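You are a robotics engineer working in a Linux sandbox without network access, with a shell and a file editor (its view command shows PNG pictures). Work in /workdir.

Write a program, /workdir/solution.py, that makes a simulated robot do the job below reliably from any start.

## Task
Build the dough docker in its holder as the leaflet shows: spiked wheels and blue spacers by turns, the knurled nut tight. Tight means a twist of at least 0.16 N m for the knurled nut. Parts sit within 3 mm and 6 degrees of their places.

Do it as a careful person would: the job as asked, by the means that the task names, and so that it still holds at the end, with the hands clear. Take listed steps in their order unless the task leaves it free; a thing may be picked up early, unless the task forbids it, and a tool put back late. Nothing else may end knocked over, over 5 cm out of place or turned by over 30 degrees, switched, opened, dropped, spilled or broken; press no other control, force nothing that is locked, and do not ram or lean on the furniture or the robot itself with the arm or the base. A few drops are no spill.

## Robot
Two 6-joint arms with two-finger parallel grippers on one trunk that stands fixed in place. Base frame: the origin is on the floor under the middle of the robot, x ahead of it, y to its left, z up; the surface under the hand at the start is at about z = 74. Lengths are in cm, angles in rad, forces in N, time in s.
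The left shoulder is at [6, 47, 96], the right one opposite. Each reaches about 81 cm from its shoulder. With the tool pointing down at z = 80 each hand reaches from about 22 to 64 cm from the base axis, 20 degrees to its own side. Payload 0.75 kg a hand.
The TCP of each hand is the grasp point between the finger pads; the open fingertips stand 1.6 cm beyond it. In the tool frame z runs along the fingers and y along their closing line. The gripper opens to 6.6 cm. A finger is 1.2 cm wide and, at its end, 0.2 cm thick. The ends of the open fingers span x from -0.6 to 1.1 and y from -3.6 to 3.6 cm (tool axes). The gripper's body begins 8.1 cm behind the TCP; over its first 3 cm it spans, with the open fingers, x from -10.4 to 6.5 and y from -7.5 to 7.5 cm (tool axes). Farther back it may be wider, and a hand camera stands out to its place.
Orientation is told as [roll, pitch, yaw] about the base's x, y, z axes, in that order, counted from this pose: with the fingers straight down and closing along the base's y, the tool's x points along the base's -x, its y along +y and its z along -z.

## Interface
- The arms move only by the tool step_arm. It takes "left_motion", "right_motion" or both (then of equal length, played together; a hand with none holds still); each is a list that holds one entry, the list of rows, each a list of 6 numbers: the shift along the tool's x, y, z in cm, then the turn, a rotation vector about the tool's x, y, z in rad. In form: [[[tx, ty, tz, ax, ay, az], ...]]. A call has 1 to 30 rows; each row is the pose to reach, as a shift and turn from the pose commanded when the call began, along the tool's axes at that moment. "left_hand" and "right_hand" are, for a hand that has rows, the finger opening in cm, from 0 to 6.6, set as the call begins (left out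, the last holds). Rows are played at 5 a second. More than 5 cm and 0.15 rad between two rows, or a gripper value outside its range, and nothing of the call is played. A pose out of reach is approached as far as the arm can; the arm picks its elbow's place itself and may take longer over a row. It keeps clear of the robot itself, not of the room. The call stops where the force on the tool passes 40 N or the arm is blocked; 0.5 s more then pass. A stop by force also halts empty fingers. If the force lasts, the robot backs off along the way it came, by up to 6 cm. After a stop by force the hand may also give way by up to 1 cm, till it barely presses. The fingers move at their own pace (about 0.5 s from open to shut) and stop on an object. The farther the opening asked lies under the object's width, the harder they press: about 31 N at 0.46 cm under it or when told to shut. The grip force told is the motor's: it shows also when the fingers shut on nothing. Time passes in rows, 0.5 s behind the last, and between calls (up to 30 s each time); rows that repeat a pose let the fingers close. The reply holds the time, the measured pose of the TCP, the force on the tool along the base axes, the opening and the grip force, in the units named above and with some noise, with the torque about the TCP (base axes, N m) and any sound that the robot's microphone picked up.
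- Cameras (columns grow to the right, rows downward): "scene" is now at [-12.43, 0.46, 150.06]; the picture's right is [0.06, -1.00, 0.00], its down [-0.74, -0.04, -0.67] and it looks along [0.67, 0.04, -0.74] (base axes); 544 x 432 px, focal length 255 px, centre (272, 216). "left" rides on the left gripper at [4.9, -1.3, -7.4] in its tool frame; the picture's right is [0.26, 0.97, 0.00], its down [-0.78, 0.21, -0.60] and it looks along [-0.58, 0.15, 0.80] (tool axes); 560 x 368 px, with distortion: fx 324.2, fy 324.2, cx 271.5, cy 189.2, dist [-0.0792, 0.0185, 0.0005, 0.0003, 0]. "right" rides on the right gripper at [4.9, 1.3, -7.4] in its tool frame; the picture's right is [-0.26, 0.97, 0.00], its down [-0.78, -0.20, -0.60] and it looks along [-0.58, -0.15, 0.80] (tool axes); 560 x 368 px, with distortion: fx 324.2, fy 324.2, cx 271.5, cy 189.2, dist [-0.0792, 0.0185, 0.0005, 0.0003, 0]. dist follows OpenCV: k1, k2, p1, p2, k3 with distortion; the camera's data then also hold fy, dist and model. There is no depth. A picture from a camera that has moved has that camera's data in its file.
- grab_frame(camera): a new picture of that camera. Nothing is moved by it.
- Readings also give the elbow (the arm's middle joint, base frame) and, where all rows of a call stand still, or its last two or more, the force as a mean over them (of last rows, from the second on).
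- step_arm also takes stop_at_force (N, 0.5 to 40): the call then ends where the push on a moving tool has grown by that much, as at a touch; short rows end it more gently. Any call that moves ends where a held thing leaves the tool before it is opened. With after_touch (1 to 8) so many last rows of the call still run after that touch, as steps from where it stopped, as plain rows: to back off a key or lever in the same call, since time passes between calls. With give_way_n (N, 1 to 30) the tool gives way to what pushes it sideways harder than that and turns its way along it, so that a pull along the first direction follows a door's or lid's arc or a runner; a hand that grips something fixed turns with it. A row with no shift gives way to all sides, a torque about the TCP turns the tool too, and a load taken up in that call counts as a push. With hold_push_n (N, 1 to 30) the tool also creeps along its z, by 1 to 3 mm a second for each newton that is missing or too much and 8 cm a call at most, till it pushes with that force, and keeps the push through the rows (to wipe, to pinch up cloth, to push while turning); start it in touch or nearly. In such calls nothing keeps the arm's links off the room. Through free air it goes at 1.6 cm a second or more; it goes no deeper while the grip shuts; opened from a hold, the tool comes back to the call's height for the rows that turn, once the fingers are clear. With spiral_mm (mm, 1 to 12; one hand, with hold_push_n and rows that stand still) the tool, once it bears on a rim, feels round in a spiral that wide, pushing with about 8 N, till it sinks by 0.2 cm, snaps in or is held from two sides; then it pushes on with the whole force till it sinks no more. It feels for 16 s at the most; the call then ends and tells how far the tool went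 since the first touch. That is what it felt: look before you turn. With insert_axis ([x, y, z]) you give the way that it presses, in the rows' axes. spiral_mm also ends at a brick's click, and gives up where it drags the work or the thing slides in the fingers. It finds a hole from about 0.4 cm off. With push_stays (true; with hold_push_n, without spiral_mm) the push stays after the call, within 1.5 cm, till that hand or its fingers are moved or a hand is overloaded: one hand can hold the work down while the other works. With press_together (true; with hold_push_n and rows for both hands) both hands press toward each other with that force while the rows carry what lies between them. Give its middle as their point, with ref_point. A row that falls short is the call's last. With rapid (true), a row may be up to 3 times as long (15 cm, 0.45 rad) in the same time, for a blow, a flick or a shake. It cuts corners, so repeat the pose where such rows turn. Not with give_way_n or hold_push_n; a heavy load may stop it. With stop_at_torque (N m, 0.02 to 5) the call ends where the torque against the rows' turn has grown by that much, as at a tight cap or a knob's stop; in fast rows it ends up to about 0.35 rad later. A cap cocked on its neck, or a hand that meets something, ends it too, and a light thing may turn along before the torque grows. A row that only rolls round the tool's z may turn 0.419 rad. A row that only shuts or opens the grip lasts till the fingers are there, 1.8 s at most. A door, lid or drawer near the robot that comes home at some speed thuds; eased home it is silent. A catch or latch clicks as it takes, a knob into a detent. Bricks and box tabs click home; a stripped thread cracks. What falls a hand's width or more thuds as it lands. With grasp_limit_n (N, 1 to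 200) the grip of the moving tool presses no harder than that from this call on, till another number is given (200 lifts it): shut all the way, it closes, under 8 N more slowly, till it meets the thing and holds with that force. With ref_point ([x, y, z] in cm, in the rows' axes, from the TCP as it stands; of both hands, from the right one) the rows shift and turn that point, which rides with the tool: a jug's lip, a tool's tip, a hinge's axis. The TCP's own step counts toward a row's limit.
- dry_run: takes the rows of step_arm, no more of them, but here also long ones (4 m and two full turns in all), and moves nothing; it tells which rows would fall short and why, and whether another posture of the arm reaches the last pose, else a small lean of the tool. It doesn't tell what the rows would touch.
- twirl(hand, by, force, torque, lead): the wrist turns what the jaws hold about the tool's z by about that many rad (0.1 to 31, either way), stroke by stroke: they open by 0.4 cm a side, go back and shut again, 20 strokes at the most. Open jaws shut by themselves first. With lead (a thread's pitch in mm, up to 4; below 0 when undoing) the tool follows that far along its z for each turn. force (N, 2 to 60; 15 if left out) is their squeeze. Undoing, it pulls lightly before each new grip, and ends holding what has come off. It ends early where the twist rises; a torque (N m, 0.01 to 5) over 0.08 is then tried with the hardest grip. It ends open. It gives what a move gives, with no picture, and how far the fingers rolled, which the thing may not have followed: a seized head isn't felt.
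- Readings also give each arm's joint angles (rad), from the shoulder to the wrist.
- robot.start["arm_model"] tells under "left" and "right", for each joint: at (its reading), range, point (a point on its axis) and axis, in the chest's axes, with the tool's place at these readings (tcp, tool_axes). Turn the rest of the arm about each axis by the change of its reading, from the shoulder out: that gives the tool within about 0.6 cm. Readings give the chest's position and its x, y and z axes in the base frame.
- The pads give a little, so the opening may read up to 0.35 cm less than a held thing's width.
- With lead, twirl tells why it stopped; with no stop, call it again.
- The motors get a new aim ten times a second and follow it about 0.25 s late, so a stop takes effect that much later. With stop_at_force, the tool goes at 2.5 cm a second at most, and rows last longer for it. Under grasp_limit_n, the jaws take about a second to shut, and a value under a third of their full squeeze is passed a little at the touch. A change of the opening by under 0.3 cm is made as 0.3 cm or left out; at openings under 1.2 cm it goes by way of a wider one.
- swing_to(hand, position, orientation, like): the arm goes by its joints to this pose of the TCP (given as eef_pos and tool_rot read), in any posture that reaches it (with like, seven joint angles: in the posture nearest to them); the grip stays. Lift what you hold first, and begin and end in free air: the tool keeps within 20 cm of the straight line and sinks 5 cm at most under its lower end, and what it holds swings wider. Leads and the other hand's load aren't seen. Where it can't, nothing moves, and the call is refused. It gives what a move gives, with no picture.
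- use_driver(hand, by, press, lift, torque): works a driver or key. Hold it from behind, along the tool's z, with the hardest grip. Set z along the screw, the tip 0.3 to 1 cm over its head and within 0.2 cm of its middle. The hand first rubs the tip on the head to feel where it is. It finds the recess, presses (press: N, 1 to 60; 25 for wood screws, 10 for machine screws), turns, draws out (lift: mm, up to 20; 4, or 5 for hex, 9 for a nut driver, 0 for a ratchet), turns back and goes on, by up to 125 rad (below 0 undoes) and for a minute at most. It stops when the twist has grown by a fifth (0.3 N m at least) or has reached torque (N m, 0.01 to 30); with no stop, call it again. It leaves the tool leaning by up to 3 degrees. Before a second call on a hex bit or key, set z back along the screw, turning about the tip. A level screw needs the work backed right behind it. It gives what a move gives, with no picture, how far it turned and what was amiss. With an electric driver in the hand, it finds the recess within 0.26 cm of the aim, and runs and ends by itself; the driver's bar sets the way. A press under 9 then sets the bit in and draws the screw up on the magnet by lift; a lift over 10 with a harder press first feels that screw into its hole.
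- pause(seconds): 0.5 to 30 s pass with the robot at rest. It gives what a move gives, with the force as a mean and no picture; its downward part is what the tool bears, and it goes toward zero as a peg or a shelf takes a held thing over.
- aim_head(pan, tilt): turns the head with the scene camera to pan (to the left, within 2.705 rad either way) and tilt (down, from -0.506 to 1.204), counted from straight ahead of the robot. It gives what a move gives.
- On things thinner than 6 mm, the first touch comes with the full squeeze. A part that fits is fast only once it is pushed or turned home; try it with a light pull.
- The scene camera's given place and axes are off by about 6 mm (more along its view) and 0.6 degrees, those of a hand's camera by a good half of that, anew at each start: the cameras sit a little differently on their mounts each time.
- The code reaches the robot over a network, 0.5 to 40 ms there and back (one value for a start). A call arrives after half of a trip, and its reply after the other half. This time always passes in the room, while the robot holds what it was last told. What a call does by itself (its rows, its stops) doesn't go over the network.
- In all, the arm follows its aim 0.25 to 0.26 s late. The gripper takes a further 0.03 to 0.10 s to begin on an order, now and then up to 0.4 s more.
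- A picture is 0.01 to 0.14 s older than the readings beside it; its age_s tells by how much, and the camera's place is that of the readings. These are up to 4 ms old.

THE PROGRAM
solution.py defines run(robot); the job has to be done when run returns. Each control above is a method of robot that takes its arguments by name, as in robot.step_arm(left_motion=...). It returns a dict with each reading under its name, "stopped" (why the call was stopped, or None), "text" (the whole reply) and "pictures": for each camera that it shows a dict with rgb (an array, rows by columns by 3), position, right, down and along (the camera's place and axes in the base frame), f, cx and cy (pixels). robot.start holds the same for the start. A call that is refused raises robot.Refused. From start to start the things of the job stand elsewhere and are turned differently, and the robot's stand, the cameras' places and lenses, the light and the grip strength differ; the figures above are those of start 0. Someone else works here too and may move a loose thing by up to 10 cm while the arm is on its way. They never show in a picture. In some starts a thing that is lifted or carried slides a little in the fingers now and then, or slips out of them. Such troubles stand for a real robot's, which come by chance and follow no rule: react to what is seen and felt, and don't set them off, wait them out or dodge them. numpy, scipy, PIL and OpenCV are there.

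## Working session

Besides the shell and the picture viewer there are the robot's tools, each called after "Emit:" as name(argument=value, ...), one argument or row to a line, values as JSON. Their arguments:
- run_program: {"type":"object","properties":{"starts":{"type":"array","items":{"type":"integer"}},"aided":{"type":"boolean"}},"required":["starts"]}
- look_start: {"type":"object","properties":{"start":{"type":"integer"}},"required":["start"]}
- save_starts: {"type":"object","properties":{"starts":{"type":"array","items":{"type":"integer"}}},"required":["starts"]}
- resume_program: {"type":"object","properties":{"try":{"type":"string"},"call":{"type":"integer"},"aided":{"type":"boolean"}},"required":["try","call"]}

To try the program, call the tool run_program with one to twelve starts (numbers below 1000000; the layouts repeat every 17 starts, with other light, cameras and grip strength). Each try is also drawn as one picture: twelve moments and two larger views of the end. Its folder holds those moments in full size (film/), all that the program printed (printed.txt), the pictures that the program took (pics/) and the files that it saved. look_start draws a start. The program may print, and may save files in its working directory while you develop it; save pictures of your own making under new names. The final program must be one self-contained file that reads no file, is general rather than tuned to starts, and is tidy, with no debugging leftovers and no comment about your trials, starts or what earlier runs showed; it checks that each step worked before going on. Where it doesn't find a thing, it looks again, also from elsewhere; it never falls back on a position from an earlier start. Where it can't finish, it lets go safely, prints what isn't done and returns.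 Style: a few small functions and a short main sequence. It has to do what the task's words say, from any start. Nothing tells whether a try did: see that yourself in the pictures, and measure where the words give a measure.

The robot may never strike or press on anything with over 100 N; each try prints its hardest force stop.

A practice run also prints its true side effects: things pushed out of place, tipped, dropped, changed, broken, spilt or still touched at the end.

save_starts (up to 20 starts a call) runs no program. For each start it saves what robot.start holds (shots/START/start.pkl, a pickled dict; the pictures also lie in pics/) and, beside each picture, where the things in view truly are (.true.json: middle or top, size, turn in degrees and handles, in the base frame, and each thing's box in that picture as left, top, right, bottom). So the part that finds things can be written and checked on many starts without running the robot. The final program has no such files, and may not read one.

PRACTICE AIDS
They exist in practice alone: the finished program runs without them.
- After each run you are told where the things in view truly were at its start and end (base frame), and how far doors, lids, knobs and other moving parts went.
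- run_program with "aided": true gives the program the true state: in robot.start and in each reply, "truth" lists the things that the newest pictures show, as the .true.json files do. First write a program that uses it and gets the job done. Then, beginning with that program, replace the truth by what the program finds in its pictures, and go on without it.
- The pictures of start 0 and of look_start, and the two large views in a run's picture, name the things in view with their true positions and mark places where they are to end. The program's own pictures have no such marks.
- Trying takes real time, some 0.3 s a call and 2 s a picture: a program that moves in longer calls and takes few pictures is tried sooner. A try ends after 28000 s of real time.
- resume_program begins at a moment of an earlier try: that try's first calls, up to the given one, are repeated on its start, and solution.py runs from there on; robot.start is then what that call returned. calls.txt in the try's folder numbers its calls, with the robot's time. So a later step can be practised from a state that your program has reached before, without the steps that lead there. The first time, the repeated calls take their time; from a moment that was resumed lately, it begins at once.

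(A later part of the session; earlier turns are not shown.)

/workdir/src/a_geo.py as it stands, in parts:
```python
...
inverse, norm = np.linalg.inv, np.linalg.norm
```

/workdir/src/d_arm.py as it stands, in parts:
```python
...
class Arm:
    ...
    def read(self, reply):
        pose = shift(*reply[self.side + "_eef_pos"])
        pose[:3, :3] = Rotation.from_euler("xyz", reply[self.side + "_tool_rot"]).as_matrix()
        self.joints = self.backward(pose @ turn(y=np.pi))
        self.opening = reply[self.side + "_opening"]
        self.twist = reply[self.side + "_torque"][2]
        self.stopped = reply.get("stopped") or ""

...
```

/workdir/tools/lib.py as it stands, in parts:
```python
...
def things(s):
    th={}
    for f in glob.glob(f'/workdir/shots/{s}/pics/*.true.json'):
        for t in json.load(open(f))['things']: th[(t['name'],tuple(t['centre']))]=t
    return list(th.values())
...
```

```bash
cd /workdir && for r in 024 025 026 027 028; do echo "#### $r"; sed -n '/^CHECKPOINT/,$p' runs/${r}_start7/solution.py | tail -n +2 | cut -c1-260; cut -c1-220 runs/${r}_start7/printed.txt | head -50; done
```

```text
#### 024
def pr(tag,arm,kind,held,g):
    p=(arm.pose@held@shift(z=kind.thickness/2))[:3,3]; T=[t for t in true(kind.name,p) if abs(t['centre'][2]-p[2])<1]
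    say(tag,brief(T[0])[1:] if T else None,'lag',((arm.pose-g)@held)[:3,3],arm.opening,arm.reply.get(arm.side+'_contact_force'))
def go(b,k,kind,lean):
    thing=min([t for t in b.things if t.kind is kind],key=lambda t:norm(t.pose[:2,3]-(35,20)))
    arm,held=pick(b,thing,lambda t:part_grips(b,t,[lean] if kind is NUT else [lean,.2,.45],0 if kind is NUT else PAD_X)); arm.load=np.array([[*held[:3,3],kind.radius]])
    o=b.choose(over_axle(b,arm,held),but=[b.built]); views=[]; fits=[]
    b.travel(arm,o.poses[0])
    for p in o.poses[:2]:
        if views: arm.slide(p,pitch=3)
        views.append(b.look(arm)); f=in_hand(arm,views[-1],kind,held); fits.append((f.support,inverse(arm.pose)@f.pose))
    tip,sc=find_tip(views,(b.holder.pose@SEAT)[:3,3]); say(k,kind.name,arm.side,lean,'tip',tip,sc,'hand',held[:3,3],[(round(s,2),step_between(held,h)) for s,h in fits])
    held=max(fits,key=lambda f:f[0])[1]; part=o.poses[2]@held; g=shift(*(tip-part[:3,3]))@o.poses[2]
    for z in (1.5,.9,.4):
        arm.slide(lifted(g,z),pitch=2.5); pr(f'  {z}',arm,kind,held,lifted(g,z))
    b.look(arm)
    return arm,held,g
def experiment(b):
    for k,kind in list(enumerate(STACK))[len(b.built)-1:]:
        arm,held,g=go(b,k,kind,(.45,.45,.2,.2,.65,.65,0,0,.45)[k]); room=-COLLAR-sum(x.thickness for x in STACK[:k])
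        for z in (-1,-2.5,-min(5,room-.5)):
            arm.slide(lifted(g,z),free=False,pitch=.6); pr(f'  {z}',arm,kind,held,lifted(g,z))
            if (arm.pose-lifted(g,z))[2,3]>.7: return
            if z==-2.5: b.look(arm)
        arm.grip(min(OPEN,2*kind.radius+1.5)); arm.load=arm.load[:0]; arm.slide(lifted(g,3),OPEN); b.look(arm); b.built.append(kind); mark(b,k)
    arm,held,g=go(b,9,NUT,0); mark(b,'nut over',held=held,g=g,arm=arm)
[354 463s] 9 nut left 0 tip [44.78  7.01 91.08] [0.64 0.69] hand [0.05 0.01 1.85] [(np.float64(0.84), array([ 0.04,  0.04, -0.15, -0.01, -0.01, -0.02])), (np.float64(0.78), array([ 0.04,  0.03, -0.13, -0.01, -0.  , -0.  
[355 465s]   1.5 ([44.9, 6.8, 93.4], 33.0, 0) lag [0.11 0.12 0.18] 2.53 [-2.8, 3.1, -0.2]
[356 466s]   0.9 ([45.0, 6.6, 93.1], 33.0, 0) lag [ 0.29 -0.07  0.49] 2.53 [2.1, -2.8, 0.0]
[357 467s]   0.4 ([44.8, 6.8, 91.9], 33.0, 0) lag [ 0.07  0.09 -0.25] 2.53 [5.1, -4.3, 4.4]
[358 467s] == mark nut over
[358 467s] end; real 35 cpu 1
#### 025
def rep(tag,arm):
    r=arm.reply; s=arm.side
    say(tag,brief(true('nut')[0])[1:] if true('nut') else None,brief(true('frame')[0])[1:],arm.pose[:3,3],arm.joints[5].round(2),arm.opening,r.get(s+'_contact_force'),r.get(s+'_torque'))
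def txt(arm): print('     ',' | '.join(l for l in arm.reply['text'].split('\n') if not any(w in l for w in ('left_','right_','chest','head pan','clock')))[:900])
def experiment(b):
    arm,held,g=DEV['arm'],DEV['held'],DEV['g']; s=arm.side
    print(arm.reply['text'])
    arm.play([arm.aim]*3,hold_push_n=8,spiral_mm=4); arm.anchor(); rep('spiral',arm); txt(arm); b.look(arm); mark(b,'seated',held=held,g=g,arm=arm)
    for k in range(3):
        arm.read(b.robot.twirl(hand=s,by=12,force=15,torque=0.25,lead=1.25)); arm.anchor(); rep('twirl',arm); txt(arm); b.look(arm)
taken
[359 472s]   !! step_arm stopped in row 3 (left hand): it sank and bears again, or is held from two sides; the commanded pose is now the measured one []
[359 472s] spiral ([44.8, 6.6, 91.3], 33.0, 0) ([44.1, -2.3, 83.2], -94.0, 0) [44.81  6.93 92.58] -2.62 2.53 [-2.8, 4.2, -2.8] [-0.08, -0.04, 0.03]
      left joints allow a turn about the tool's z of: [5.585, -0.349] | the left tool went since the first touch: [0.01, -0.22, -0.64] | stopped in row 3 (left hand): it sank and bears again, or is held from two sides; t
[360 472s] == mark seated
[361 518s] twirl ([45.0, 6.5, 91.1], 68.0, 0) ([44.2, -2.4, 83.2], -95.0, 0) [44.86  6.93 91.83] 2.3 6.02 [-2.1, 2.0, -1.3] [-0.03, -0.02, 0.06]
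      fingers rolled: 12.008 | strokes: 5
[363 572s]   !! twirl the grip shut on nothing []
[363 572s] twirl ([46.3, 6.3, 91.0], 93.0, 6) ([44.4, -2.5, 83.2], -97.0, 6) [45.25  6.93 93.44] 1.81 0.0 [2.4, -2.0, 2.3] [0.02, 0.0, 0.0]
      fingers rolled: 5.585 | strokes: 5 | stopped: the grip shut on nothing
[365 574s]   !! twirl the jaws are shut, and hold nothing []
[365 574s] twirl ([46.3, 6.3, 91.0], 93.0, 6) ([44.4, -2.5, 83.2], -97.0, 6) [45.24  6.93 93.44] 1.81 0.0 [1.9, -1.3, 1.9] [0.04, 0.03, -0.03]
      fingers rolled: 0.0 | strokes: 0 | stopped: the jaws are shut, and hold nothing
[366 574s] end; real 415 cpu 1
#### 026
def rep(tag,arm):
    r=arm.reply; s=arm.side
    say(tag,brief(true('nut')[0])[1:] if true('nut') else None,brief(true('frame')[0])[2:],arm.pose[:3,3],arm.joints[5].round(2),arm.opening,r.get(s+'_contact_force'),r.get(s+'_torque')[2])
def experiment(b):
    arm=DEV['arm']; s=arm.side; arm.aim=arm.forward(arm.joints); start=arm.pose
    for k in range(13):
        ok=arm.roll(2.85,stop_at_torque=.2,**({'hold_push_n':4} if k==0 else {})); rep(f'{k} roll',arm)
        if k==0: arm.aim=arm.forward(arm.joints)
        if not ok: break
        arm.grip(4.2,2); arm.roll(-2.85)
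        goal=shift(*start[:3,3]-arm.pose[:3,3]+(0,0,.3-.115*(k+1)))@arm.pose
        if arm.miss(goal)>.25: arm.settle(goal,.2,2)
        b.look(arm); rep('   open',arm); arm.grip(0,3)
    mark(b,'seat',arm=arm)
[361 476s] 0 roll ([45.0, 6.5, 91.2], 78.0, 1) (-95.0, 1) [45.07  6.87 92.34] 2.83 2.53 [-0.4, 1.5, 0.9] 0.08
[366 482s]    open ([44.8, 6.5, 91.1], 78.0, 0) (-94.0, 0) [44.69  6.76 92.72] -2.82 4.23 [0.4, -0.6, -1.0] -0.02
[368 487s] 1 roll ([44.8, 6.6, 91.0], 110.0, 0) (-94.0, 0) [44.84  6.9  92.71] 2.86 2.53 [2.3, -3.9, -0.6] 0.05
[372 493s]    open ([44.8, 6.6, 91.0], 109.0, 0) (-94.0, 0) [44.79  6.93 92.7 ] -2.83 4.23 [3.2, -1.5, 0.4] -0.03
[374 498s] 2 roll ([44.5, 6.6, 90.9], 139.0, 1) (-94.0, 1) [44.46  6.96 92.42] 2.85 2.53 [-2.7, 2.1, 0.2] 0.04
[379 505s]    open ([44.8, 6.6, 90.9], 139.0, 0) (-94.0, 0) [44.92  6.9  92.63] -2.82 4.23 [0.3, -2.8, 1.7] 0.01
[381 510s] 3 roll ([44.8, 6.6, 90.8], 168.0, 0) (-94.0, 0) [44.82  6.99 92.37] 2.86 2.53 [2.1, -2.5, 1.6] 0.06
[384 515s]    open ([44.8, 6.6, 90.8], 168.0, 0) (-94.0, 0) [44.9   7.03 92.32] -2.82 4.23 [0.3, -1.3, 1.0] -0.03
[386 520s] 4 roll ([44.8, 6.6, 90.7], -162.0, 0) (-94.0, 0) [44.77  7.05 92.24] 2.86 2.53 [0.3, -1.8, 0.1] 0.06
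[389 524s]    open ([44.8, 6.6, 90.7], -162.0, 0) (-94.0, 0) [44.85  7.13 92.35] -2.82 4.23 [-1.8, 2.2, 0.1] -0.04
[391 529s] 5 roll ([44.9, 6.6, 90.6], -132.0, 0) (-95.0, 0) [44.8   7.01 92.26] 2.85 2.53 [-2.0, 1.4, 0.5] 0.06
[396 536s]    open ([44.8, 6.6, 90.6], -132.0, 0) (-94.0, 0) [44.7   7.08 92.04] -2.82 4.23 [-3.7, 3.9, -0.7] 0.04
[398 540s]   !! step_arm stopped in row 12 (left hand): the torque grew by the amount asked; the commanded pose is now the measured one []
[398 540s] 6 roll ([44.9, 6.5, 90.5], 33.0, 1) (-95.0, 1) [45.11  7.44 91.96] 1.1 2.45 [0.0, 3.3, 3.4] -0.21
[398 540s] == mark seat
[398 540s] end; real 239 cpu 1
#### 027
def rep(tag,arm):
    r=arm.reply; s=arm.side
    say(tag,brief(true('nut')[0])[1:] if true('nut') else None,brief(true('frame')[0])[2:],brief(true('holder')[0])[1:3],arm.pose[:3,3],'aim',round(arm.backward(arm.aim)[5],3),round(arm.joints[5],3),arm.opening,r.get(s+'_contact_force'),r.get(s+'_torque')[2])
def experiment(b):
    arm=DEV['arm']; s=arm.side
    arm.grip(4.2,3); rep('open',arm); arm.roll(-1); arm.settle(shift(*(44.8,7,92.1)-arm.pose[:3,3])@arm.pose,.15); rep('back',arm); arm.grip(0); rep('shut',arm); b.look(arm)
    for k in range(26):
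        arm.play([arm.aim@turn(z=.025)]*2); rep(k,arm)
    print(arm.reply['text']); b.look(arm)
    arm.grip(4.2,3); rep('open',arm); b.look(arm)
[399 542s] open ([44.8, 6.5, 90.5], 33.0, 0) (-94.0, 0) ([44.3, -0.9, 79.4], -94.0) [44.95  7.29 91.99] aim 1.103 1.096 4.23 [-2.4, 3.2, -1.3] -0.03
[403 546s] back ([44.8, 6.5, 90.5], 33.0, 0) (-94.0, 0) ([44.3, -0.9, 79.4], -94.0) [44.88  6.98 92.13] aim -0.988 -1.011 4.23 [4.2, -4.1, 0.4] 0.03
[404 548s] shut ([44.7, 6.5, 90.5], 34.0, 0) (-94.0, 0) ([44.3, -0.9, 79.4], -94.0) [44.86  7.   92.14] aim -0.988 -1.011 2.57 [0.9, -1.3, 0.3] 0.06
[406 549s] 0 ([44.7, 6.6, 90.5], 33.0, 1) (-94.0, 1) ([44.3, -0.9, 79.4], -94.0) [44.81  7.02 92.13] aim -0.963 -0.989 2.58 [-1.9, 0.8, 0.2] 0.26
[407 550s] 1 ([44.8, 6.6, 90.5], 33.0, 0) (-94.0, 0) ([44.3, -0.9, 79.4], -94.0) [44.89  7.   92.16] aim -0.938 -0.971 2.58 [-0.4, -0.6, -0.3] 0.26
[408 551s] 2 ([44.8, 6.6, 90.5], 33.0, 0) (-94.0, 0) ([44.3, -0.9, 79.4], -94.0) [44.93  7.03 92.17] aim -0.913 -0.945 2.58 [-1.3, -0.2, 0.5] 0.24
[409 552s] 3 ([44.7, 6.6, 90.7], 33.0, 0) (-94.0, 0) ([44.3, -0.9, 79.4], -94.0) [44.88  7.06 92.33] aim -0.888 -0.913 2.6 [-0.1, -0.4, 1.0] 0.17
[410 553s] 4 ([44.9, 6.6, 90.7], 33.0, 0) (-95.0, 0) ([44.3, -0.9, 79.4], -94.0) [45.01  7.01 92.33] aim -0.863 -0.893 2.62 [1.5, -2.3, 1.2] 0.18
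[411 554s] 5 ([44.8, 6.7, 90.8], 33.0, 0) (-94.0, 0) ([44.3, -0.9, 79.4], -94.0) [44.91  7.09 92.5 ] aim -0.838 -0.866 2.62 [-4.0, 3.0, -5.2] 0.22
[412 555s] 6 ([44.9, 6.6, 90.8], 33.0, 0) (-95.0, 0) ([44.3, -0.9, 79.4], -94.0) [45.04  7.03 92.52] aim -0.813 -0.835 2.62 [2.2, -2.1, -2.3] 0.16
[413 556s] 7 ([44.9, 6.6, 90.8], 33.0, 0) (-95.0, 0) ([44.3, -0.9, 79.4], -94.0) [45.01  7.06 92.52] aim -0.788 -0.82 2.62 [-1.5, 0.4, -2.6] 0.19
[414 556s] 8 ([44.8, 6.7, 90.9], 33.0, 0) (-94.0, 0) ([44.3, -0.9, 79.4], -94.0) [44.93  7.11 92.58] aim -0.763 -0.791 2.6 [-3.0, 3.1, -3.8] 0.17
[415 557s] 9 ([44.9, 6.6, 90.8], 33.0, 0) (-95.0, 0) ([44.3, -0.9, 79.4], -94.0) [45.06  6.99 92.58] aim -0.738 -0.759 2.6 [1.9, -2.4, -2.3] 0.14
[416 558s] 10 ([44.9, 6.6, 90.8], 33.0, 0) (-95.0, 0) ([44.3, -0.9, 79.4], -94.0) [45.06  6.99 92.57] aim -0.713 -0.737 2.6 [1.9, -2.0, -1.8] 0.11
[417 559s] 11 ([44.8, 6.6, 90.8], 33.0, 0) (-95.0, 0) ([44.3, -0.9, 79.4], -94.0) [45.02  7.04 92.56] aim -0.688 -0.711 2.58 [-2.5, 1.4, -3.4] 0.09
[418 560s] 12 ([44.8, 6.6, 90.7], 33.0, 0) (-94.0, 0) ([44.3, -0.9, 79.4], -94.0) [44.99  6.99 92.41] aim -0.663 -0.687 2.58 [1.0, -3.9, -1.7] 0.07
[419 561s] 13 ([44.8, 6.6, 90.6], 34.0, 0) (-94.0, 0) ([44.3, -0.9, 79.4], -94.0) [44.98  7.02 92.39] aim -0.638 -0.659 2.57 [1.0, -1.3, -2.0] 0.03
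[420 562s] 14 ([44.7, 6.7, 90.7], 34.0, 0) (-94.0, 0) ([44.3, -0.9, 79.4], -94.0) [44.95  7.08 92.46] aim -0.613 -0.637 2.55 [-3.9, 2.8, -3.4] 0.08
[421 563s] 15 ([44.8, 6.6, 90.5], 33.0, 0) (-94.0, 0) ([44.3, -0.9, 79.4], -94.0) [45.03  7.02 92.35] aim -0.588 -0.615 2.55 [2.9, -3.8, -0.6] 0.12
[422 564s] 16 ([44.8, 6.7, 90.7], 33.0, 0) (-94.0, 0) ([44.3, -0.9, 79.4], -94.0) [44.96  7.09 92.54] aim -0.563 -0.59 2.53 [-4.3, 2.8, -5.0] 0.14
[423 565s] 17 ([44.8, 6.7, 90.6], 33.0, 0) (-94.0, 0) ([44.3, -0.9, 79.4], -94.0) [45.01  7.08 92.49] aim -0.538 -0.568 2.55 [-3.5, 2.6, -5.6] 0.16
[424 566s] 18 ([44.9, 6.7, 90.6], 33.0, 1) (-95.0, 1) ([44.3, -0.9, 79.4], -94.0) [45.1   7.06 92.48] aim -0.513 -0.538 2.55 [1.6, -1.2, -1.3] 0.25
[425 567s] 19 ([44.9, 6.7, 90.6], 33.0, 1) (-95.0, 1) ([44.3, -0.9, 79.4], -94.0) [45.09  7.07 92.48] aim -0.488 -0.52 2.55 [-0.8, 0.9, -3.0] 0.29
[426 568s] 20 ([44.9, 6.7, 90.6], 33.0, 1) (-95.0, 1) ([44.3, -0.9, 79.4], -94.0) [45.09  7.07 92.47] aim -0.463 -0.498 2.57 [-1.0, -0.3, -2.8] 0.34
[427 569s] 21 ([45.0, 6.7, 90.6], 33.0, 1) (-95.0, 1) ([44.3, -0.9, 79.4], -94.0) [45.09  7.07 92.47] aim -0.438 -0.472 2.57 [-0.9, -0.8, -2.6] 0.28
[428 570s] 22 ([44.9, 6.8, 90.7], 33.0, 1) (-95.0, 1) ([44.3, -0.9, 79.4], -94.0) [45.01  7.13 92.55] aim -0.413 -0.445 2.57 [-3.4, 2.7, -5.5] 0.27
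[429 571s] 23 ([45.0, 6.7, 90.5], 33.0, 1) (-95.0, 1) ([44.3, -0.9, 79.4], -94.0) [45.17  7.03 92.37] aim -0.388 -0.417 2.58 [0.3, -1.6, -1.7] 0.28
[430 572s] 24 ([45.1, 6.7, 90.5], 33.0, 1) (-95.0, 1) ([44.3, -0.9, 79.4], -94.0) [45.16  7.03 92.37] aim -0.363 -0.395 2.58 [1.1, -1.3, -1.2] 0.26
[431 573s] 25 ([45.0, 6.7, 90.5], 33.0, 1) (-95.0, 1) ([44.3, -0.9, 79.4], -94.0) [45.08  7.07 92.36] aim -0.338 -0.37 2.6 [-0.4, -0.2, -3.3] 0.27
clock: 572.6
left_eef_pos: [44.99, 6.44, 92.38]
left_tool_rot: [-0.011, -0.052, -0.438]
left_contact_force: [-0.4, -0.2, -3.3]
left_torque: [-0.06, -0.06, 0.27]
left_opening: 2.6
left_gripper_force: 22.3
left_joint angles: [0.808, 0.775, 0.0, 0.827, -0.009, 1.489, 0.37]
left_elbow: [23.4, 28.82, 113.29]
right_eef_pos: [33.83, -42.23, 101.34]
right_tool_rot: [-0.014, -0.003, 0.431]
right_contact_force: [-0.2, 1.1, 0.7]
right_torque: [0.01, 0.0, 0.01]
right_opening: 6.6
right_gripper_force: 0.0
right_joint angles: [0.178, -0.243, 0.0, 1.99, -0.012, 1.389, -0.251]
right_elbow: [4.61, -47.29, 126.61]
left joints allow a turn about the tool's z of: [3.316, -2.618]
chest position: [-0.0, 0.01, 96.01]
chest axes: [[1.0, 0.0, -0.0001], [0.0, 1.0, 0.0], [0.0001, 0.0, 1.0]]
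head pan, tilt: [-0.068, 1.148]
#### 028
def rep(tag,arm):
    r=arm.reply; s=arm.side
    say(tag,brief(true('nut')[0])[1:3],round(arm.joints[5],3),arm.opening,r.get(s+'_torque')[2])
def experiment(b):
    arm=DEV['arm']; s=arm.side; arm.aim=arm.forward(arm.joints); rep('start',arm)
    arm.grip(0); rep('shut',arm)
    for k in range(18):
        arm.play([arm.aim@turn(z=-.008 if k<12 else -.03)]*2); rep(k,arm)
[398 0s] start ([44.8, 6.5, 90.5], 33.0) -0.356 4.2 0.05
[399 576s] shut ([44.9, 6.7, 90.5], 33.0) -0.355 2.6 0.03
[400 576s] 0 ([44.9, 6.7, 90.5], 33.0) -0.355 2.6 -0.01
[401 578s] 1 ([44.8, 6.7, 90.5], 34.0) -0.366 2.6 -0.06
[402 578s] 2 ([44.8, 6.7, 90.5], 34.0) -0.372 2.6 -0.12
[403 579s] 3 ([44.9, 6.7, 90.5], 34.0) -0.379 2.6 -0.14
[404 580s] 4 ([44.9, 6.7, 90.5], 34.0) -0.382 2.6 -0.14
[405 581s] 5 ([44.9, 6.7, 90.5], 34.0) -0.389 2.6 -0.12
[406 582s] 6 ([44.8, 6.7, 90.5], 34.0) -0.403 2.6 -0.11
[407 583s] 7 ([44.8, 6.7, 90.5], 34.0) -0.407 2.6 -0.2
[408 584s] 8 ([44.8, 6.6, 90.5], 34.0) -0.412 2.6 -0.16
[409 585s] 9 ([44.8, 6.6, 90.5], 34.0) -0.424 2.58 -0.11
[410 586s] 10 ([44.8, 6.6, 90.5], 34.0) -0.429 2.58 -0.09
[411 587s] 11 ([44.8, 6.6, 90.5], 34.0) -0.442 2.58 -0.13
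[412 588s] 12 ([44.8, 6.6, 90.5], 34.0) -0.468 2.58 -0.14
[413 589s] 13 ([44.8, 6.6, 90.5], 34.0) -0.505 2.57 -0.07
[414 590s] 14 ([44.8, 6.6, 90.5], 34.0) -0.529 2.55 -0.06
[415 591s] 15 ([44.8, 6.6, 90.5], 34.0) -0.564 2.55 -0.1
[416 592s] 16 ([44.8, 6.6, 90.5], 34.0) -0.583 2.55 -0.18
[417 593s] 17 ([44.7, 6.6, 90.5], 34.0) -0.614 2.55 -0.24
[417 593s] end; real 121 cpu 0
```

```bash
cd /workdir && for r in 014 015 016 017 018; do echo "#### $r"; cut -c1-220 runs/${r}_start7/printed.txt | head -40; done; cat runs/013_start5/printed.txt | cut -c1-200
```

```text
#### 014
Traceback (most recent call last):
  File "solution.py", line 1002, in run
    DEV['bench']=b; experiment(b)
                    ~~~~~~~~~~^^^
  File "solution.py", line 1017, in experiment
    arm,held=pick(b,thing,grips); held=held@thing.kind.lying; carry_frame(arm,held); fr('picked',arm,held); b.look(arm)
    ^^^^^^^^
TypeError: cannot unpack non-iterable NoneType object
[37 78s] end; real 21 cpu 1
#### 015
[36 76s] picked ([35.9, -29.8, 79.9], -98.0, 89) exp (array([ 35.73, -29.62,  79.78]), -98, 89) 2.41 22.1 None
[38 78s] up ([35.6, -30.0, 89.7], -98.0, 88) exp (array([ 35.42, -29.9 ,  89.54]), -98, 88) 2.41 21.7 None
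[39 80s]   way ([32.4, -17.9, 91.5], -113.0, 69) exp (array([ 32.15, -17.68,  91.4 ]), -113, 69) 2.41 22.1 None
[40 82s]   way ([30.5, -6.2, 94.9], -136.0, 43) exp (array([30.25, -5.91, 94.92]), -136, 43) 2.41 22.1 None
[41 83s]   way ([30.9, 3.0, 95.3], -157.0, 14) exp (array([30.81,  3.39, 95.35]), -157, 14) 2.41 21.6 None
[42 84s]   way ([32.4, 6.4, 94.9], -165.0, 1) exp (array([32.29,  6.72, 95.04]), -165, 0) 2.41 21.8 None
[44 84s] end; real 37 cpu 2
#### 016
[36 76s] picked ([35.5, -29.8, 79.8], -98.0, 88) exp (array([ 35.44, -29.71,  79.66]), -98, 88) 2.41 22.2 [-0.1, 0.2, -4.2]
[36 76s] [0.0, 0.39999999999999997, 0.8, 0.4]
[38 81s] out ([32.1, 5.9, 94.3], -164.0, 2) exp (array([32.04,  6.26, 94.35]), -164, 2) 2.41 21.7 [-1.9, -2.0, -1.0]
[41 83s] == mark hover
[46 88s] both ([32.2, 6.0, 94.3], -164.0, 2) exp (array([32.04,  6.26, 94.35]), -164, 2) 0.94 21.6 [-0.4, 0.7, 0.3]
[47 90s] released ([32.3, 6.1, 94.1], -165.0, 2) exp (array([32.04,  6.26, 94.35]), -164, 2) 0.94 21.6 [-0.4, 0.7, 0.3]
[50 92s] back ([32.3, 6.1, 94.1], -165.0, 2) exp (array([32.04,  6.26, 94.35]), -164, 2) 0.94 21.6 [-0.4, 0.7, 0.3]
[57 102s] above ([44.0, -2.1, 86.2], -94.0, 2) exp (array([44.17, -2.03, 86.57]), -94, 0) 0.95 22.5 [2.6, -1.8, 0.9]
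[57 102s] [44.32 -0.47] ('holder', [44.3, -0.9, 79.4], -94.0, 0)
[57 102s] == mark above
Traceback (most recent call last):
  File "solution.py", line 1002, in run
    DEV['bench']=b; experiment(b)
                    ~~~~~~~~~~^^^
  File "solution.py", line 1027, in experiment
    p=(b.holder.pose@SOCKET)[:3,3]+(0,0,5); o=b.choose([x._replace(cost=-x.cost) for x in b.viewpoints(arm,p,24)]); b.travel(arm,o.poses[0],OPEN); b.look(arm)
                                                                                                                    ~~~~~~~~^^^^^^^^^^^^^^^^^^^^^
  File "solution.py", line 619, in travel
    if arm.follow(self.route(arm, goal), opening):
                  ~~~~~~~~~~^^^^^^^^^^^
  File "solution.py", line 614, in route
    raise Unfinished(f"no free way for the {arm.side} arm")
<run_path>.Unfinished: no free way for the right arm
[57 102s] end; real 61 cpu 2
#### 017
Traceback (most recent call last):
  File "solution.py", line 1002, in run
    DEV['bench']=b; experiment(b)
                    ~~~~~~~~~~^^^
  File "solution.py", line 1014, in experiment
    p=(b.holder.pose@SOCKET)[:3,3]+(0,0,5); o=b.choose([x._replace(cost=3*abs(x.cost-.55)) for x in b.viewpoints(arm,p,24)]); b.travel(arm,o.poses[0],OPEN); b.look(arm)
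                                                                                                                              ~~~~~~~~^^^^^^^^^^^^^^^^^^^^^
  File "solution.py", line 619, in travel
    if arm.follow(self.route(arm, goal), opening):
                  ~~~~~~~~~~^^^^^^^^^^^
  File "solution.py", line 614, in route
    raise Unfinished(f"no free way for the {arm.side} arm")
<run_path>.Unfinished: no free way for the right arm
[57 0s] end; real 0 cpu 1
#### 018
[60 108s] 2.5 ([44.0, -2.0, 85.2], -94.0, 2) exp (array([44.22, -1.88, 85.54]), -94, 0) 0.95 22.3 [2.8, -2.3, 0.1]
     lag [-0.02  0.15 -0.11]
[62 109s] 1.6 ([44.1, -2.2, 84.9], -94.0, 2) exp (array([44.27, -2.09, 85.21]), -94, 0) 0.95 21.5 [-0.4, 0.1, 0.5]
     lag [ 0.02 -0.    0.38]
[64 110s] 1 ([44.0, -2.2, 84.4], -95.0, 2) exp (array([44.34, -2.17, 84.78]), -94, 1) 0.95 22.1 [1.1, -1.0, 4.1]
     lag [ 0.09 -0.06  0.52]
[66 111s] 0.4 ([44.1, -2.3, 84.2], -95.0, 3) exp (array([44.54, -2.38, 84.82]), -94, 1) 0.95 21.8 [0.4, -0.6, 7.5]
     lag [ 0.23 -0.23  1.09]
[68 112s] -0.4 ([44.2, -2.4, 84.1], -95.0, 4) exp (array([44.84, -2.68, 84.68]), -94, 2) 1.0 22.0 [3.0, -2.6, 11.1]
     lag [ 0.43 -0.43  1.63]
[71 115s] let go ([44.1, -2.3, 83.2], -94.0, 0) exp (array([44.78, -2.61, 84.65]), -94, 2) 2.96 0.1 [2.2, -1.9, 0.4]
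[74 117s] end ([44.1, -2.3, 83.2], -94.0, 0) exp  2.96 0.0 [0.5, -0.6, -2.3]
[74 117s] == mark frame in
[74 117s] end; real 31 cpu 1
   wheel [27.62 10.53 73.99] [-0.98 -0.37]
   spacer [ 36.87 -14.04  74.  ] [-0.43  0.06]
   spacer [20.44  6.8  74.  ] [-0.76 -0.5 ]
   spacer [ 27.39 -10.44  74.  ] [-0.41 -0.14]
   frame [ 35.23 -33.56  75.28] [0.33 0.64]
   wheel [40.75 14.   74.  ] [0.85 1.1 ]
   wheel [30.   26.25 74.  ] [0.6  1.15]
   wheel [48.5 25.  74. ] [1.1 1.2]
   wheel [35.25 39.   74.  ] [0.95 1.6 ]
   spacer [37.25  6.5  74.  ] [0.45 0.8 ]
   nut [37.19 -0.55 74.  ] [0.79 0.85]
[22 50s] == mark surveyed
[28 61s] picked right 0.5 [10.81  5.61  0.29 -1.23  1.23 -1.21] [('frame', [34.6, -34.9, 78.6], -80.0, 90)]
[29 61s] 7 0.008247852325439453
[29 61s] == mark picked
[30 65s] out 6.325775146484375 [0.45 0.81 1.7  1.27 1.74 0.61] [34.02 -9.11 97.87  0.   -0.03 -2.35]
[33 71s] hover [-1.23  0.57  1.05  0.32  1.01  2.69] [ 27.73 -15.77  89.93] [('frame', [27.2, -14.8, 87.9], -157.0, 33)]
[34 71s] == mark hover
[34 71s] end; real 118 cpu 6
```

```bash
cd /workdir && for t in 2 3 4 5 6; do echo "### t$t"; cat tools/t$t.py; done; python3 - <<'E'
exec(open('/workdir/tools/lib.py').read())
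for s in range(17):
    T=things(s); out=[]
    for t in T:
        c=np.array(t['centre'][:2]); out.append((t['name'].split()[-1][:2],round(norm(c-(6,47))),round(norm(c-(6,-47)))))
    print(s,sorted(out))
print(things(3)[0])
E
```

```text
### t2
exec(open('/workdir/tools/lib.py').read())
def find_tip(view, tip, reach=1.3):
    offsets = np.moveaxis(np.mgrid[-reach:reach:0.025, -reach:reach:0.025, :1], 0, 3)[:, :, 0]
    def colours(points):
        return np.array([sample(view.colour, view.project(tip + offsets + point)) for point in points])
    face, rim = colours(ring(0.2, 0, 16)), colours(ring(0.37, -0.05, 16))
    edge = np.clip(((rim - face) * (-8, 30, 0)).max(-1), 0, 1).mean(0)
    spots = np.r_[face, colours(ring(0.08, 0, 4))]
    uneven = spots[..., 0].std(0)
    tint = np.maximum(abs(spots.mean(0)[..., 1:]) - (0.03, 0.1), 0).sum(-1)
    score = edge - 6 * uneven - 6 * tint
    return score, offsets
def meet(rays):
    across = [np.eye(3) - np.outer(way, way) / (way @ way) for _, way in rays]
    p = np.linalg.solve(sum(across), sum(a @ o for a, (o, _) in zip(across, rays)))
    return p, max(norm(a @ (p - o)) for a, (o, _) in zip(across, rays))
V=looks('020_start7'); b=checkpoint('020_start7',173); tip=(b.holder.pose@SEAT)[:3,3]
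ns=[158,160,181,183,206,208,233,235,260,262,280,282,304,306,326,328,351,353]
ims=[]; rays=[]
for n in ns:
    v=V[n]; t=time.time(); s,o=find_tip(v,tip); i=np.unravel_index(s.argmax(),s.shape); p=tip+o[i]
    s2=s.copy(); s2[norm(o-o[i],axis=2)<.25]=-1
    rays.append((v.pose[:3,3],p-v.pose[:3,3])); print(n,round(s.max(),2),round(s2.max(),2),o[i],round(time.time()-t,2),*(meet(rays[-2:]) if len(rays)%2==0 else ()))
    u=v.project(tip).astype(int)
    im=cv2.resize(v.picture['rgb'][:,:,::-1],None,fx=3.5,fy=3.5,interpolation=cv2.INTER_CUBIC)
    for a in v.project(p+ring(.3,0,24)): cv2.circle(im,tuple(map(int,np.round(((a+.5)*3.5-.5)*16))),12,(0,0,255),-1,cv2.LINE_AA,4)
    im=cv2.copyMakeBorder(im,210,210,210,210,0)[int((u[1]+20)*3.5):int((u[1]+20)*3.5)+280,int((u[0]+20)*3.5):int((u[0]+20)*3.5)+280]
    ims.append(label(im[::-1,::-1],n))
cv2.imwrite('v/a.png',tile(ims,6))
print(tip)
### t3
exec(open('/workdir/tools/lib.py').read())
ims=[]
for run in ('026_start7','027_start7'):
    for n,v in looks(run).items():
        ims.append(label(cv2.resize(v.picture['rgb'][::-1,::-1,::-1][130:320,190:380],None,fx=2,fy=2,interpolation=cv2.INTER_CUBIC),n))
        if v.opening>3:
            f=v.fit(NUT.solids,v.tcp@shift(z=1.9)@turn(x=np.pi),[.4]*3+[.02,.02,.1],(16,10,6,3,2)); print(n,round(f.support,2),f.pose[:3,3],[t['centre'] for t in v.truth if 'nut' in t['name']])
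cv2.imwrite('v/a.png',tile(ims[:8]+ims[-1:],5))
### t4
exec(open('/workdir/tools/lib.py').read())
def seek(v,solids,guess,spread,reach,spans=(12,8,5,3,2)):
    steps=np.linspace(-reach,reach,5)
    return best_of(v.fit(solids,shift(*s)@guess,spread,spans) for s in block(steps,steps,[0])@v.pose[:3,:3].T)
def model(m):
    stub,collar,ctop,axle,thr,wire,wx,hz,wz,h0,hr,h1=m
    return [Solid(lathed((stub-.15, FOOT), (stub, FOOT + 0.15), (stub, -14.6)), TO_ANY),
    Solid(apply(shift(z=wz) @ ALONG_X, lathed((wire, 1), (wire, wx - 0.9))), TO_ANY),
    Solid(lathed((collar, -14.6), (collar, ctop)), TO_ANY),
    Solid(apply(shift(x=wx), lathed((wire, wz+.9), (wire, hz - 0.9))), TO_ANY),
    Solid(apply(shift(z=hz) @ ALONG_X, lathed((wire, wx + 0.9), (wire, h0))), TO_ANY),
    Solid(lathed((axle, ctop), (axle, THREAD)), TO_ANY),
    Solid(lathed((thr, THREAD), (thr, -0.1), (thr-.1, 0)), TO_ANY),
    Solid(apply(shift(z=hz) @ ALONG_X, lathed((0.9, h0), (hr, h1), (hr, 18.6), (0.9, 19.2))), [(0, 0, 3)])]
m0=[.8,1,-12.6,.5,.4,.33,5,-7.14,-13.7,8.03,1.32,9.3]
views=[];poses=[]
b=checkpoint('016_start7',41); F=b.right.pose@DEV['held']; V=looks('016_start7')
for n in (40,45): views.append(V[n]); poses.append(F)
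b=checkpoint('016_start7',57); h=DEV['held']
for n in (50,57): views.append(V[n]); poses.append(V[n].tcp@h)
V=looks('018_start7'); 
for e in log('018_start7'):
    if e[0]=='call' and 'left_eef_pos' in e[4]: b.left.read(e[4])
    if e[0]=='look' and e[1] in (59,61,63,65): views.append(V[e[1]]); poses.append(b.left.pose@h)
views+=[V[73],V[74]]; poses+=[b.holder.pose@SEAT]*2
if __name__=='__main__':
    t=time.time(); fits=[seek(v,model(m0),p,[.7]*3+[.04]*3,1.2) for v,p in zip(views,poses)]; print(time.time()-t)
    for v,p,f in zip(views,poses,fits): print(v.n,round(f.support,2),step_between(p,f.pose))
    m,P=bundle(views,model,m0,[.05,.05,.1,.05,.03,.05,.1,.1,.1,.1,.05,.2],[f.pose for f in fits],[.5]*3+[.03]*3,(4,3,2,2))
    cv2.imwrite('v/a.png',tile([label(show(v,model(m),p,1.15,crop=False)[::-1,::-1],v.n) for v,p in zip(views,P) if v.n!=63],3))
### t5
src=open('/workdir/tools/t4.py').read().split("if __name__")[0]; exec(src)
for wire in (.32,.38):
  S=model([.8,1.1,-12.65,.5,.39,wire,4.97,-7.1,-13.55,8.02,1.3,9.28])
  for v,p in list(zip(views,poses))[4:8]+[(views[-1],poses[-1])]:
    hid=v.hidden.copy(); f=seek(v,S,p,[.5,.5,.3]+[.02]*3,.8); v.hide(S,f.pose)
    h=seek(v,HOLDER.solids,b.holder.pose,[.5]*3+[.01,.01,.02],.5); v.hidden=hid
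    rel=inverse(h.pose@SEAT)@f.pose; t=[t for t in v.truth if 'frame' in t['name']][0]
    print(v.n,round(f.support,2),round(h.support,2),'foot',apply(rel,(0,0,FOOT))-(0,0,FOOT),step_between(np.eye(4),rel)[3:],'taker',apply(inverse(b.holder.pose@SEAT)@p,(0,0,FOOT))-(0,0,FOOT),t['centre'],t['yaw'],t['tilt'])
### t6
exec(open('/workdir/tools/lib.py').read())
import glob
for run in ('012_start2','012_start5','012_start9','013_start2','013_start5','013_start7','013_start8'):
    s=int(run.split('start')[1]); b=Bench(Fake(start(s)))
    try: V=looks(run)
    except Exception as e: print(run,e); continue
    out=[]
    for n,v in V.items():
        H=[t for t in v.truth if 'holder' in t['name']]
        if not H or n<8: continue
        T=upright((*H[0]['centre'][:2],TABLE),np.radians(H[0]['yaw'])); b.holder=None
        f=b.find_holder(v,[1.5]*3+[.06]*3)
        if f.pose is None: continue
        g=v.fit(b.work(),f.pose,[3]*3+[.1]*3,(4,3,2)); e=step_between(T,g.pose)
        bad=norm(e[:3])>3 or norm(e[3:])>.2
        out.append(f"{n}:{f.support:.2f}/{g.support:.2f}/{np.trace(g.covariance[:3,:3]) if g.covariance is not None else 9:.3f}{'BAD' if bad else ''}")
    print(run,' '.join(out))
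0 [('fr', 87, 55), ('ho', 68, 74), ('nu', 65, 51), ('sp', 50, 68), ('sp', 53, 64), ('sp', 62, 56), ('sp', 67, 55), ('wh', 30, 91), ('wh', 41, 84), ('wh', 52, 92), ('wh', 60, 103), ('wh', 63, 94)]
1 [('fr', 88, 31), ('ho', 61, 54), ('le', 74, 83), ('nu', 70, 33), ('sp', 47, 57), ('sp', 58, 46), ('wh', 29, 73), ('wh', 38, 62), ('wh', 40, 90), ('wh', 43, 69), ('wh', 49, 75)]
2 [('fr', 80, 39), ('ho', 56, 58), ('le', 74, 79), ('wh', 19, 88), ('wh', 33, 67), ('wh', 39, 74), ('wh', 49, 95), ('wh', 53, 75)]
3 [('fr', 92, 35), ('ho', 74, 60), ('nu', 70, 44), ('sp', 58, 59), ('sp', 60, 52), ('sp', 66, 53), ('wh', 40, 93), ('wh', 41, 70), ('wh', 45, 84), ('wh', 53, 67), ('wh', 59, 80)]
4 [('fr', 91, 52), ('ho', 68, 71), ('nu', 68, 51), ('sp', 50, 63), ('sp', 54, 56), ('sp', 65, 57), ('sp', 77, 58), ('wh', 41, 88), ('wh', 45, 81), ('wh', 48, 98), ('wh', 53, 83), ('wh', 60, 94)]
5 [('fr', 86, 32), ('ho', 67, 57), ('le', 81, 72), ('nu', 57, 55), ('sp', 52, 61), ('sp', 61, 43), ('sp', 69, 45), ('wh', 30, 89), ('wh', 32, 76), ('wh', 43, 62), ('wh', 47, 82), ('wh', 48, 69)]
6 [('fr', 98, 56), ('ho', 75, 67), ('nu', 76, 42), ('sp', 56, 61), ('sp', 70, 47), ('sp', 70, 57), ('wh', 35, 86), ('wh', 45, 72), ('wh', 48, 88), ('wh', 57, 81), ('wh', 66, 93)]
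7 [('fr', 82, 35), ('ho', 61, 60), ('nu', 52, 54), ('sp', 59, 51), ('wh', 25, 90), ('wh', 37, 78), ('wh', 45, 97), ('wh', 46, 80), ('wh', 62, 75)]
8 [('fr', 93, 36), ('ho', 68, 52), ('le', 77, 75), ('wh', 36, 78), ('wh', 38, 63), ('wh', 45, 68), ('wh', 45, 79), ('wh', 53, 70)]
9 [('fr', 83, 57), ('ho', 63, 68), ('nu', 73, 46), ('sp', 46, 61), ('sp', 51, 52), ('sp', 55, 55), ('sp', 66, 55), ('wh', 32, 87), ('wh', 37, 72), ('wh', 49, 74), ('wh', 51, 88), ('wh', 58, 78)]
10 [('fr', 92, 36), ('ho', 70, 56), ('nu', 80, 24), ('sp', 63, 47), ('sp', 74, 39), ('wh', 37, 76), ('wh', 38, 64), ('wh', 44, 83), ('wh', 48, 69), ('wh', 58, 76)]
11 [('fr', 82, 37), ('ho', 66, 65), ('le', 82, 88), ('nu', 62, 44), ('sp', 56, 57), ('wh', 29, 87), ('wh', 38, 72), ('wh', 39, 99), ('wh', 51, 87), ('wh', 57, 81)]
12 [('fr', 92, 44), ('ho', 70, 61), ('nu', 76, 33), ('sp', 46, 59), ('sp', 52, 58), ('sp', 54, 51), ('sp', 71, 48), ('wh', 39, 77), ('wh', 42, 68), ('wh', 42, 89), ('wh', 49, 71), ('wh', 58, 80)]
13 [('fr', 84, 38), ('ho', 57, 57), ('le', 66, 80), ('sp', 40, 63), ('sp', 48, 53), ('sp', 65, 40), ('wh', 23, 81), ('wh', 36, 69), ('wh', 38, 87), ('wh', 42, 71), ('wh', 48, 78)]
14 [('fr', 90, 26), ('ho', 68, 53), ('le', 83, 76), ('nu', 67, 35), ('wh', 30, 82), ('wh', 41, 64), ('wh', 42, 88), ('wh', 47, 67), ('wh', 54, 78)]
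15 [('fr', 87, 39), ('ho', 69, 56), ('le', 92, 78), ('wh', 29, 78), ('wh', 39, 68), ('wh', 52, 69), ('wh', 54, 81), ('wh', 64, 77)]
16 [('fr', 98, 50), ('ho', 72, 57), ('nu', 66, 44), ('sp', 65, 50), ('sp', 70, 38), ('sp', 73, 43), ('wh', 28, 83), ('wh', 42, 76), ('wh', 45, 66), ('wh', 52, 68), ('wh', 61, 75)]
{'name': 'docker holder', 'centre': [53.6, -9.9, 79.4], 'size': [25.0, 10.0, 10.9], 'yaw': -76.0, 'tilt': 0, 'foot_top_z': [74.0, 84.9], 'box': [151, 162, 177, 200]}
```

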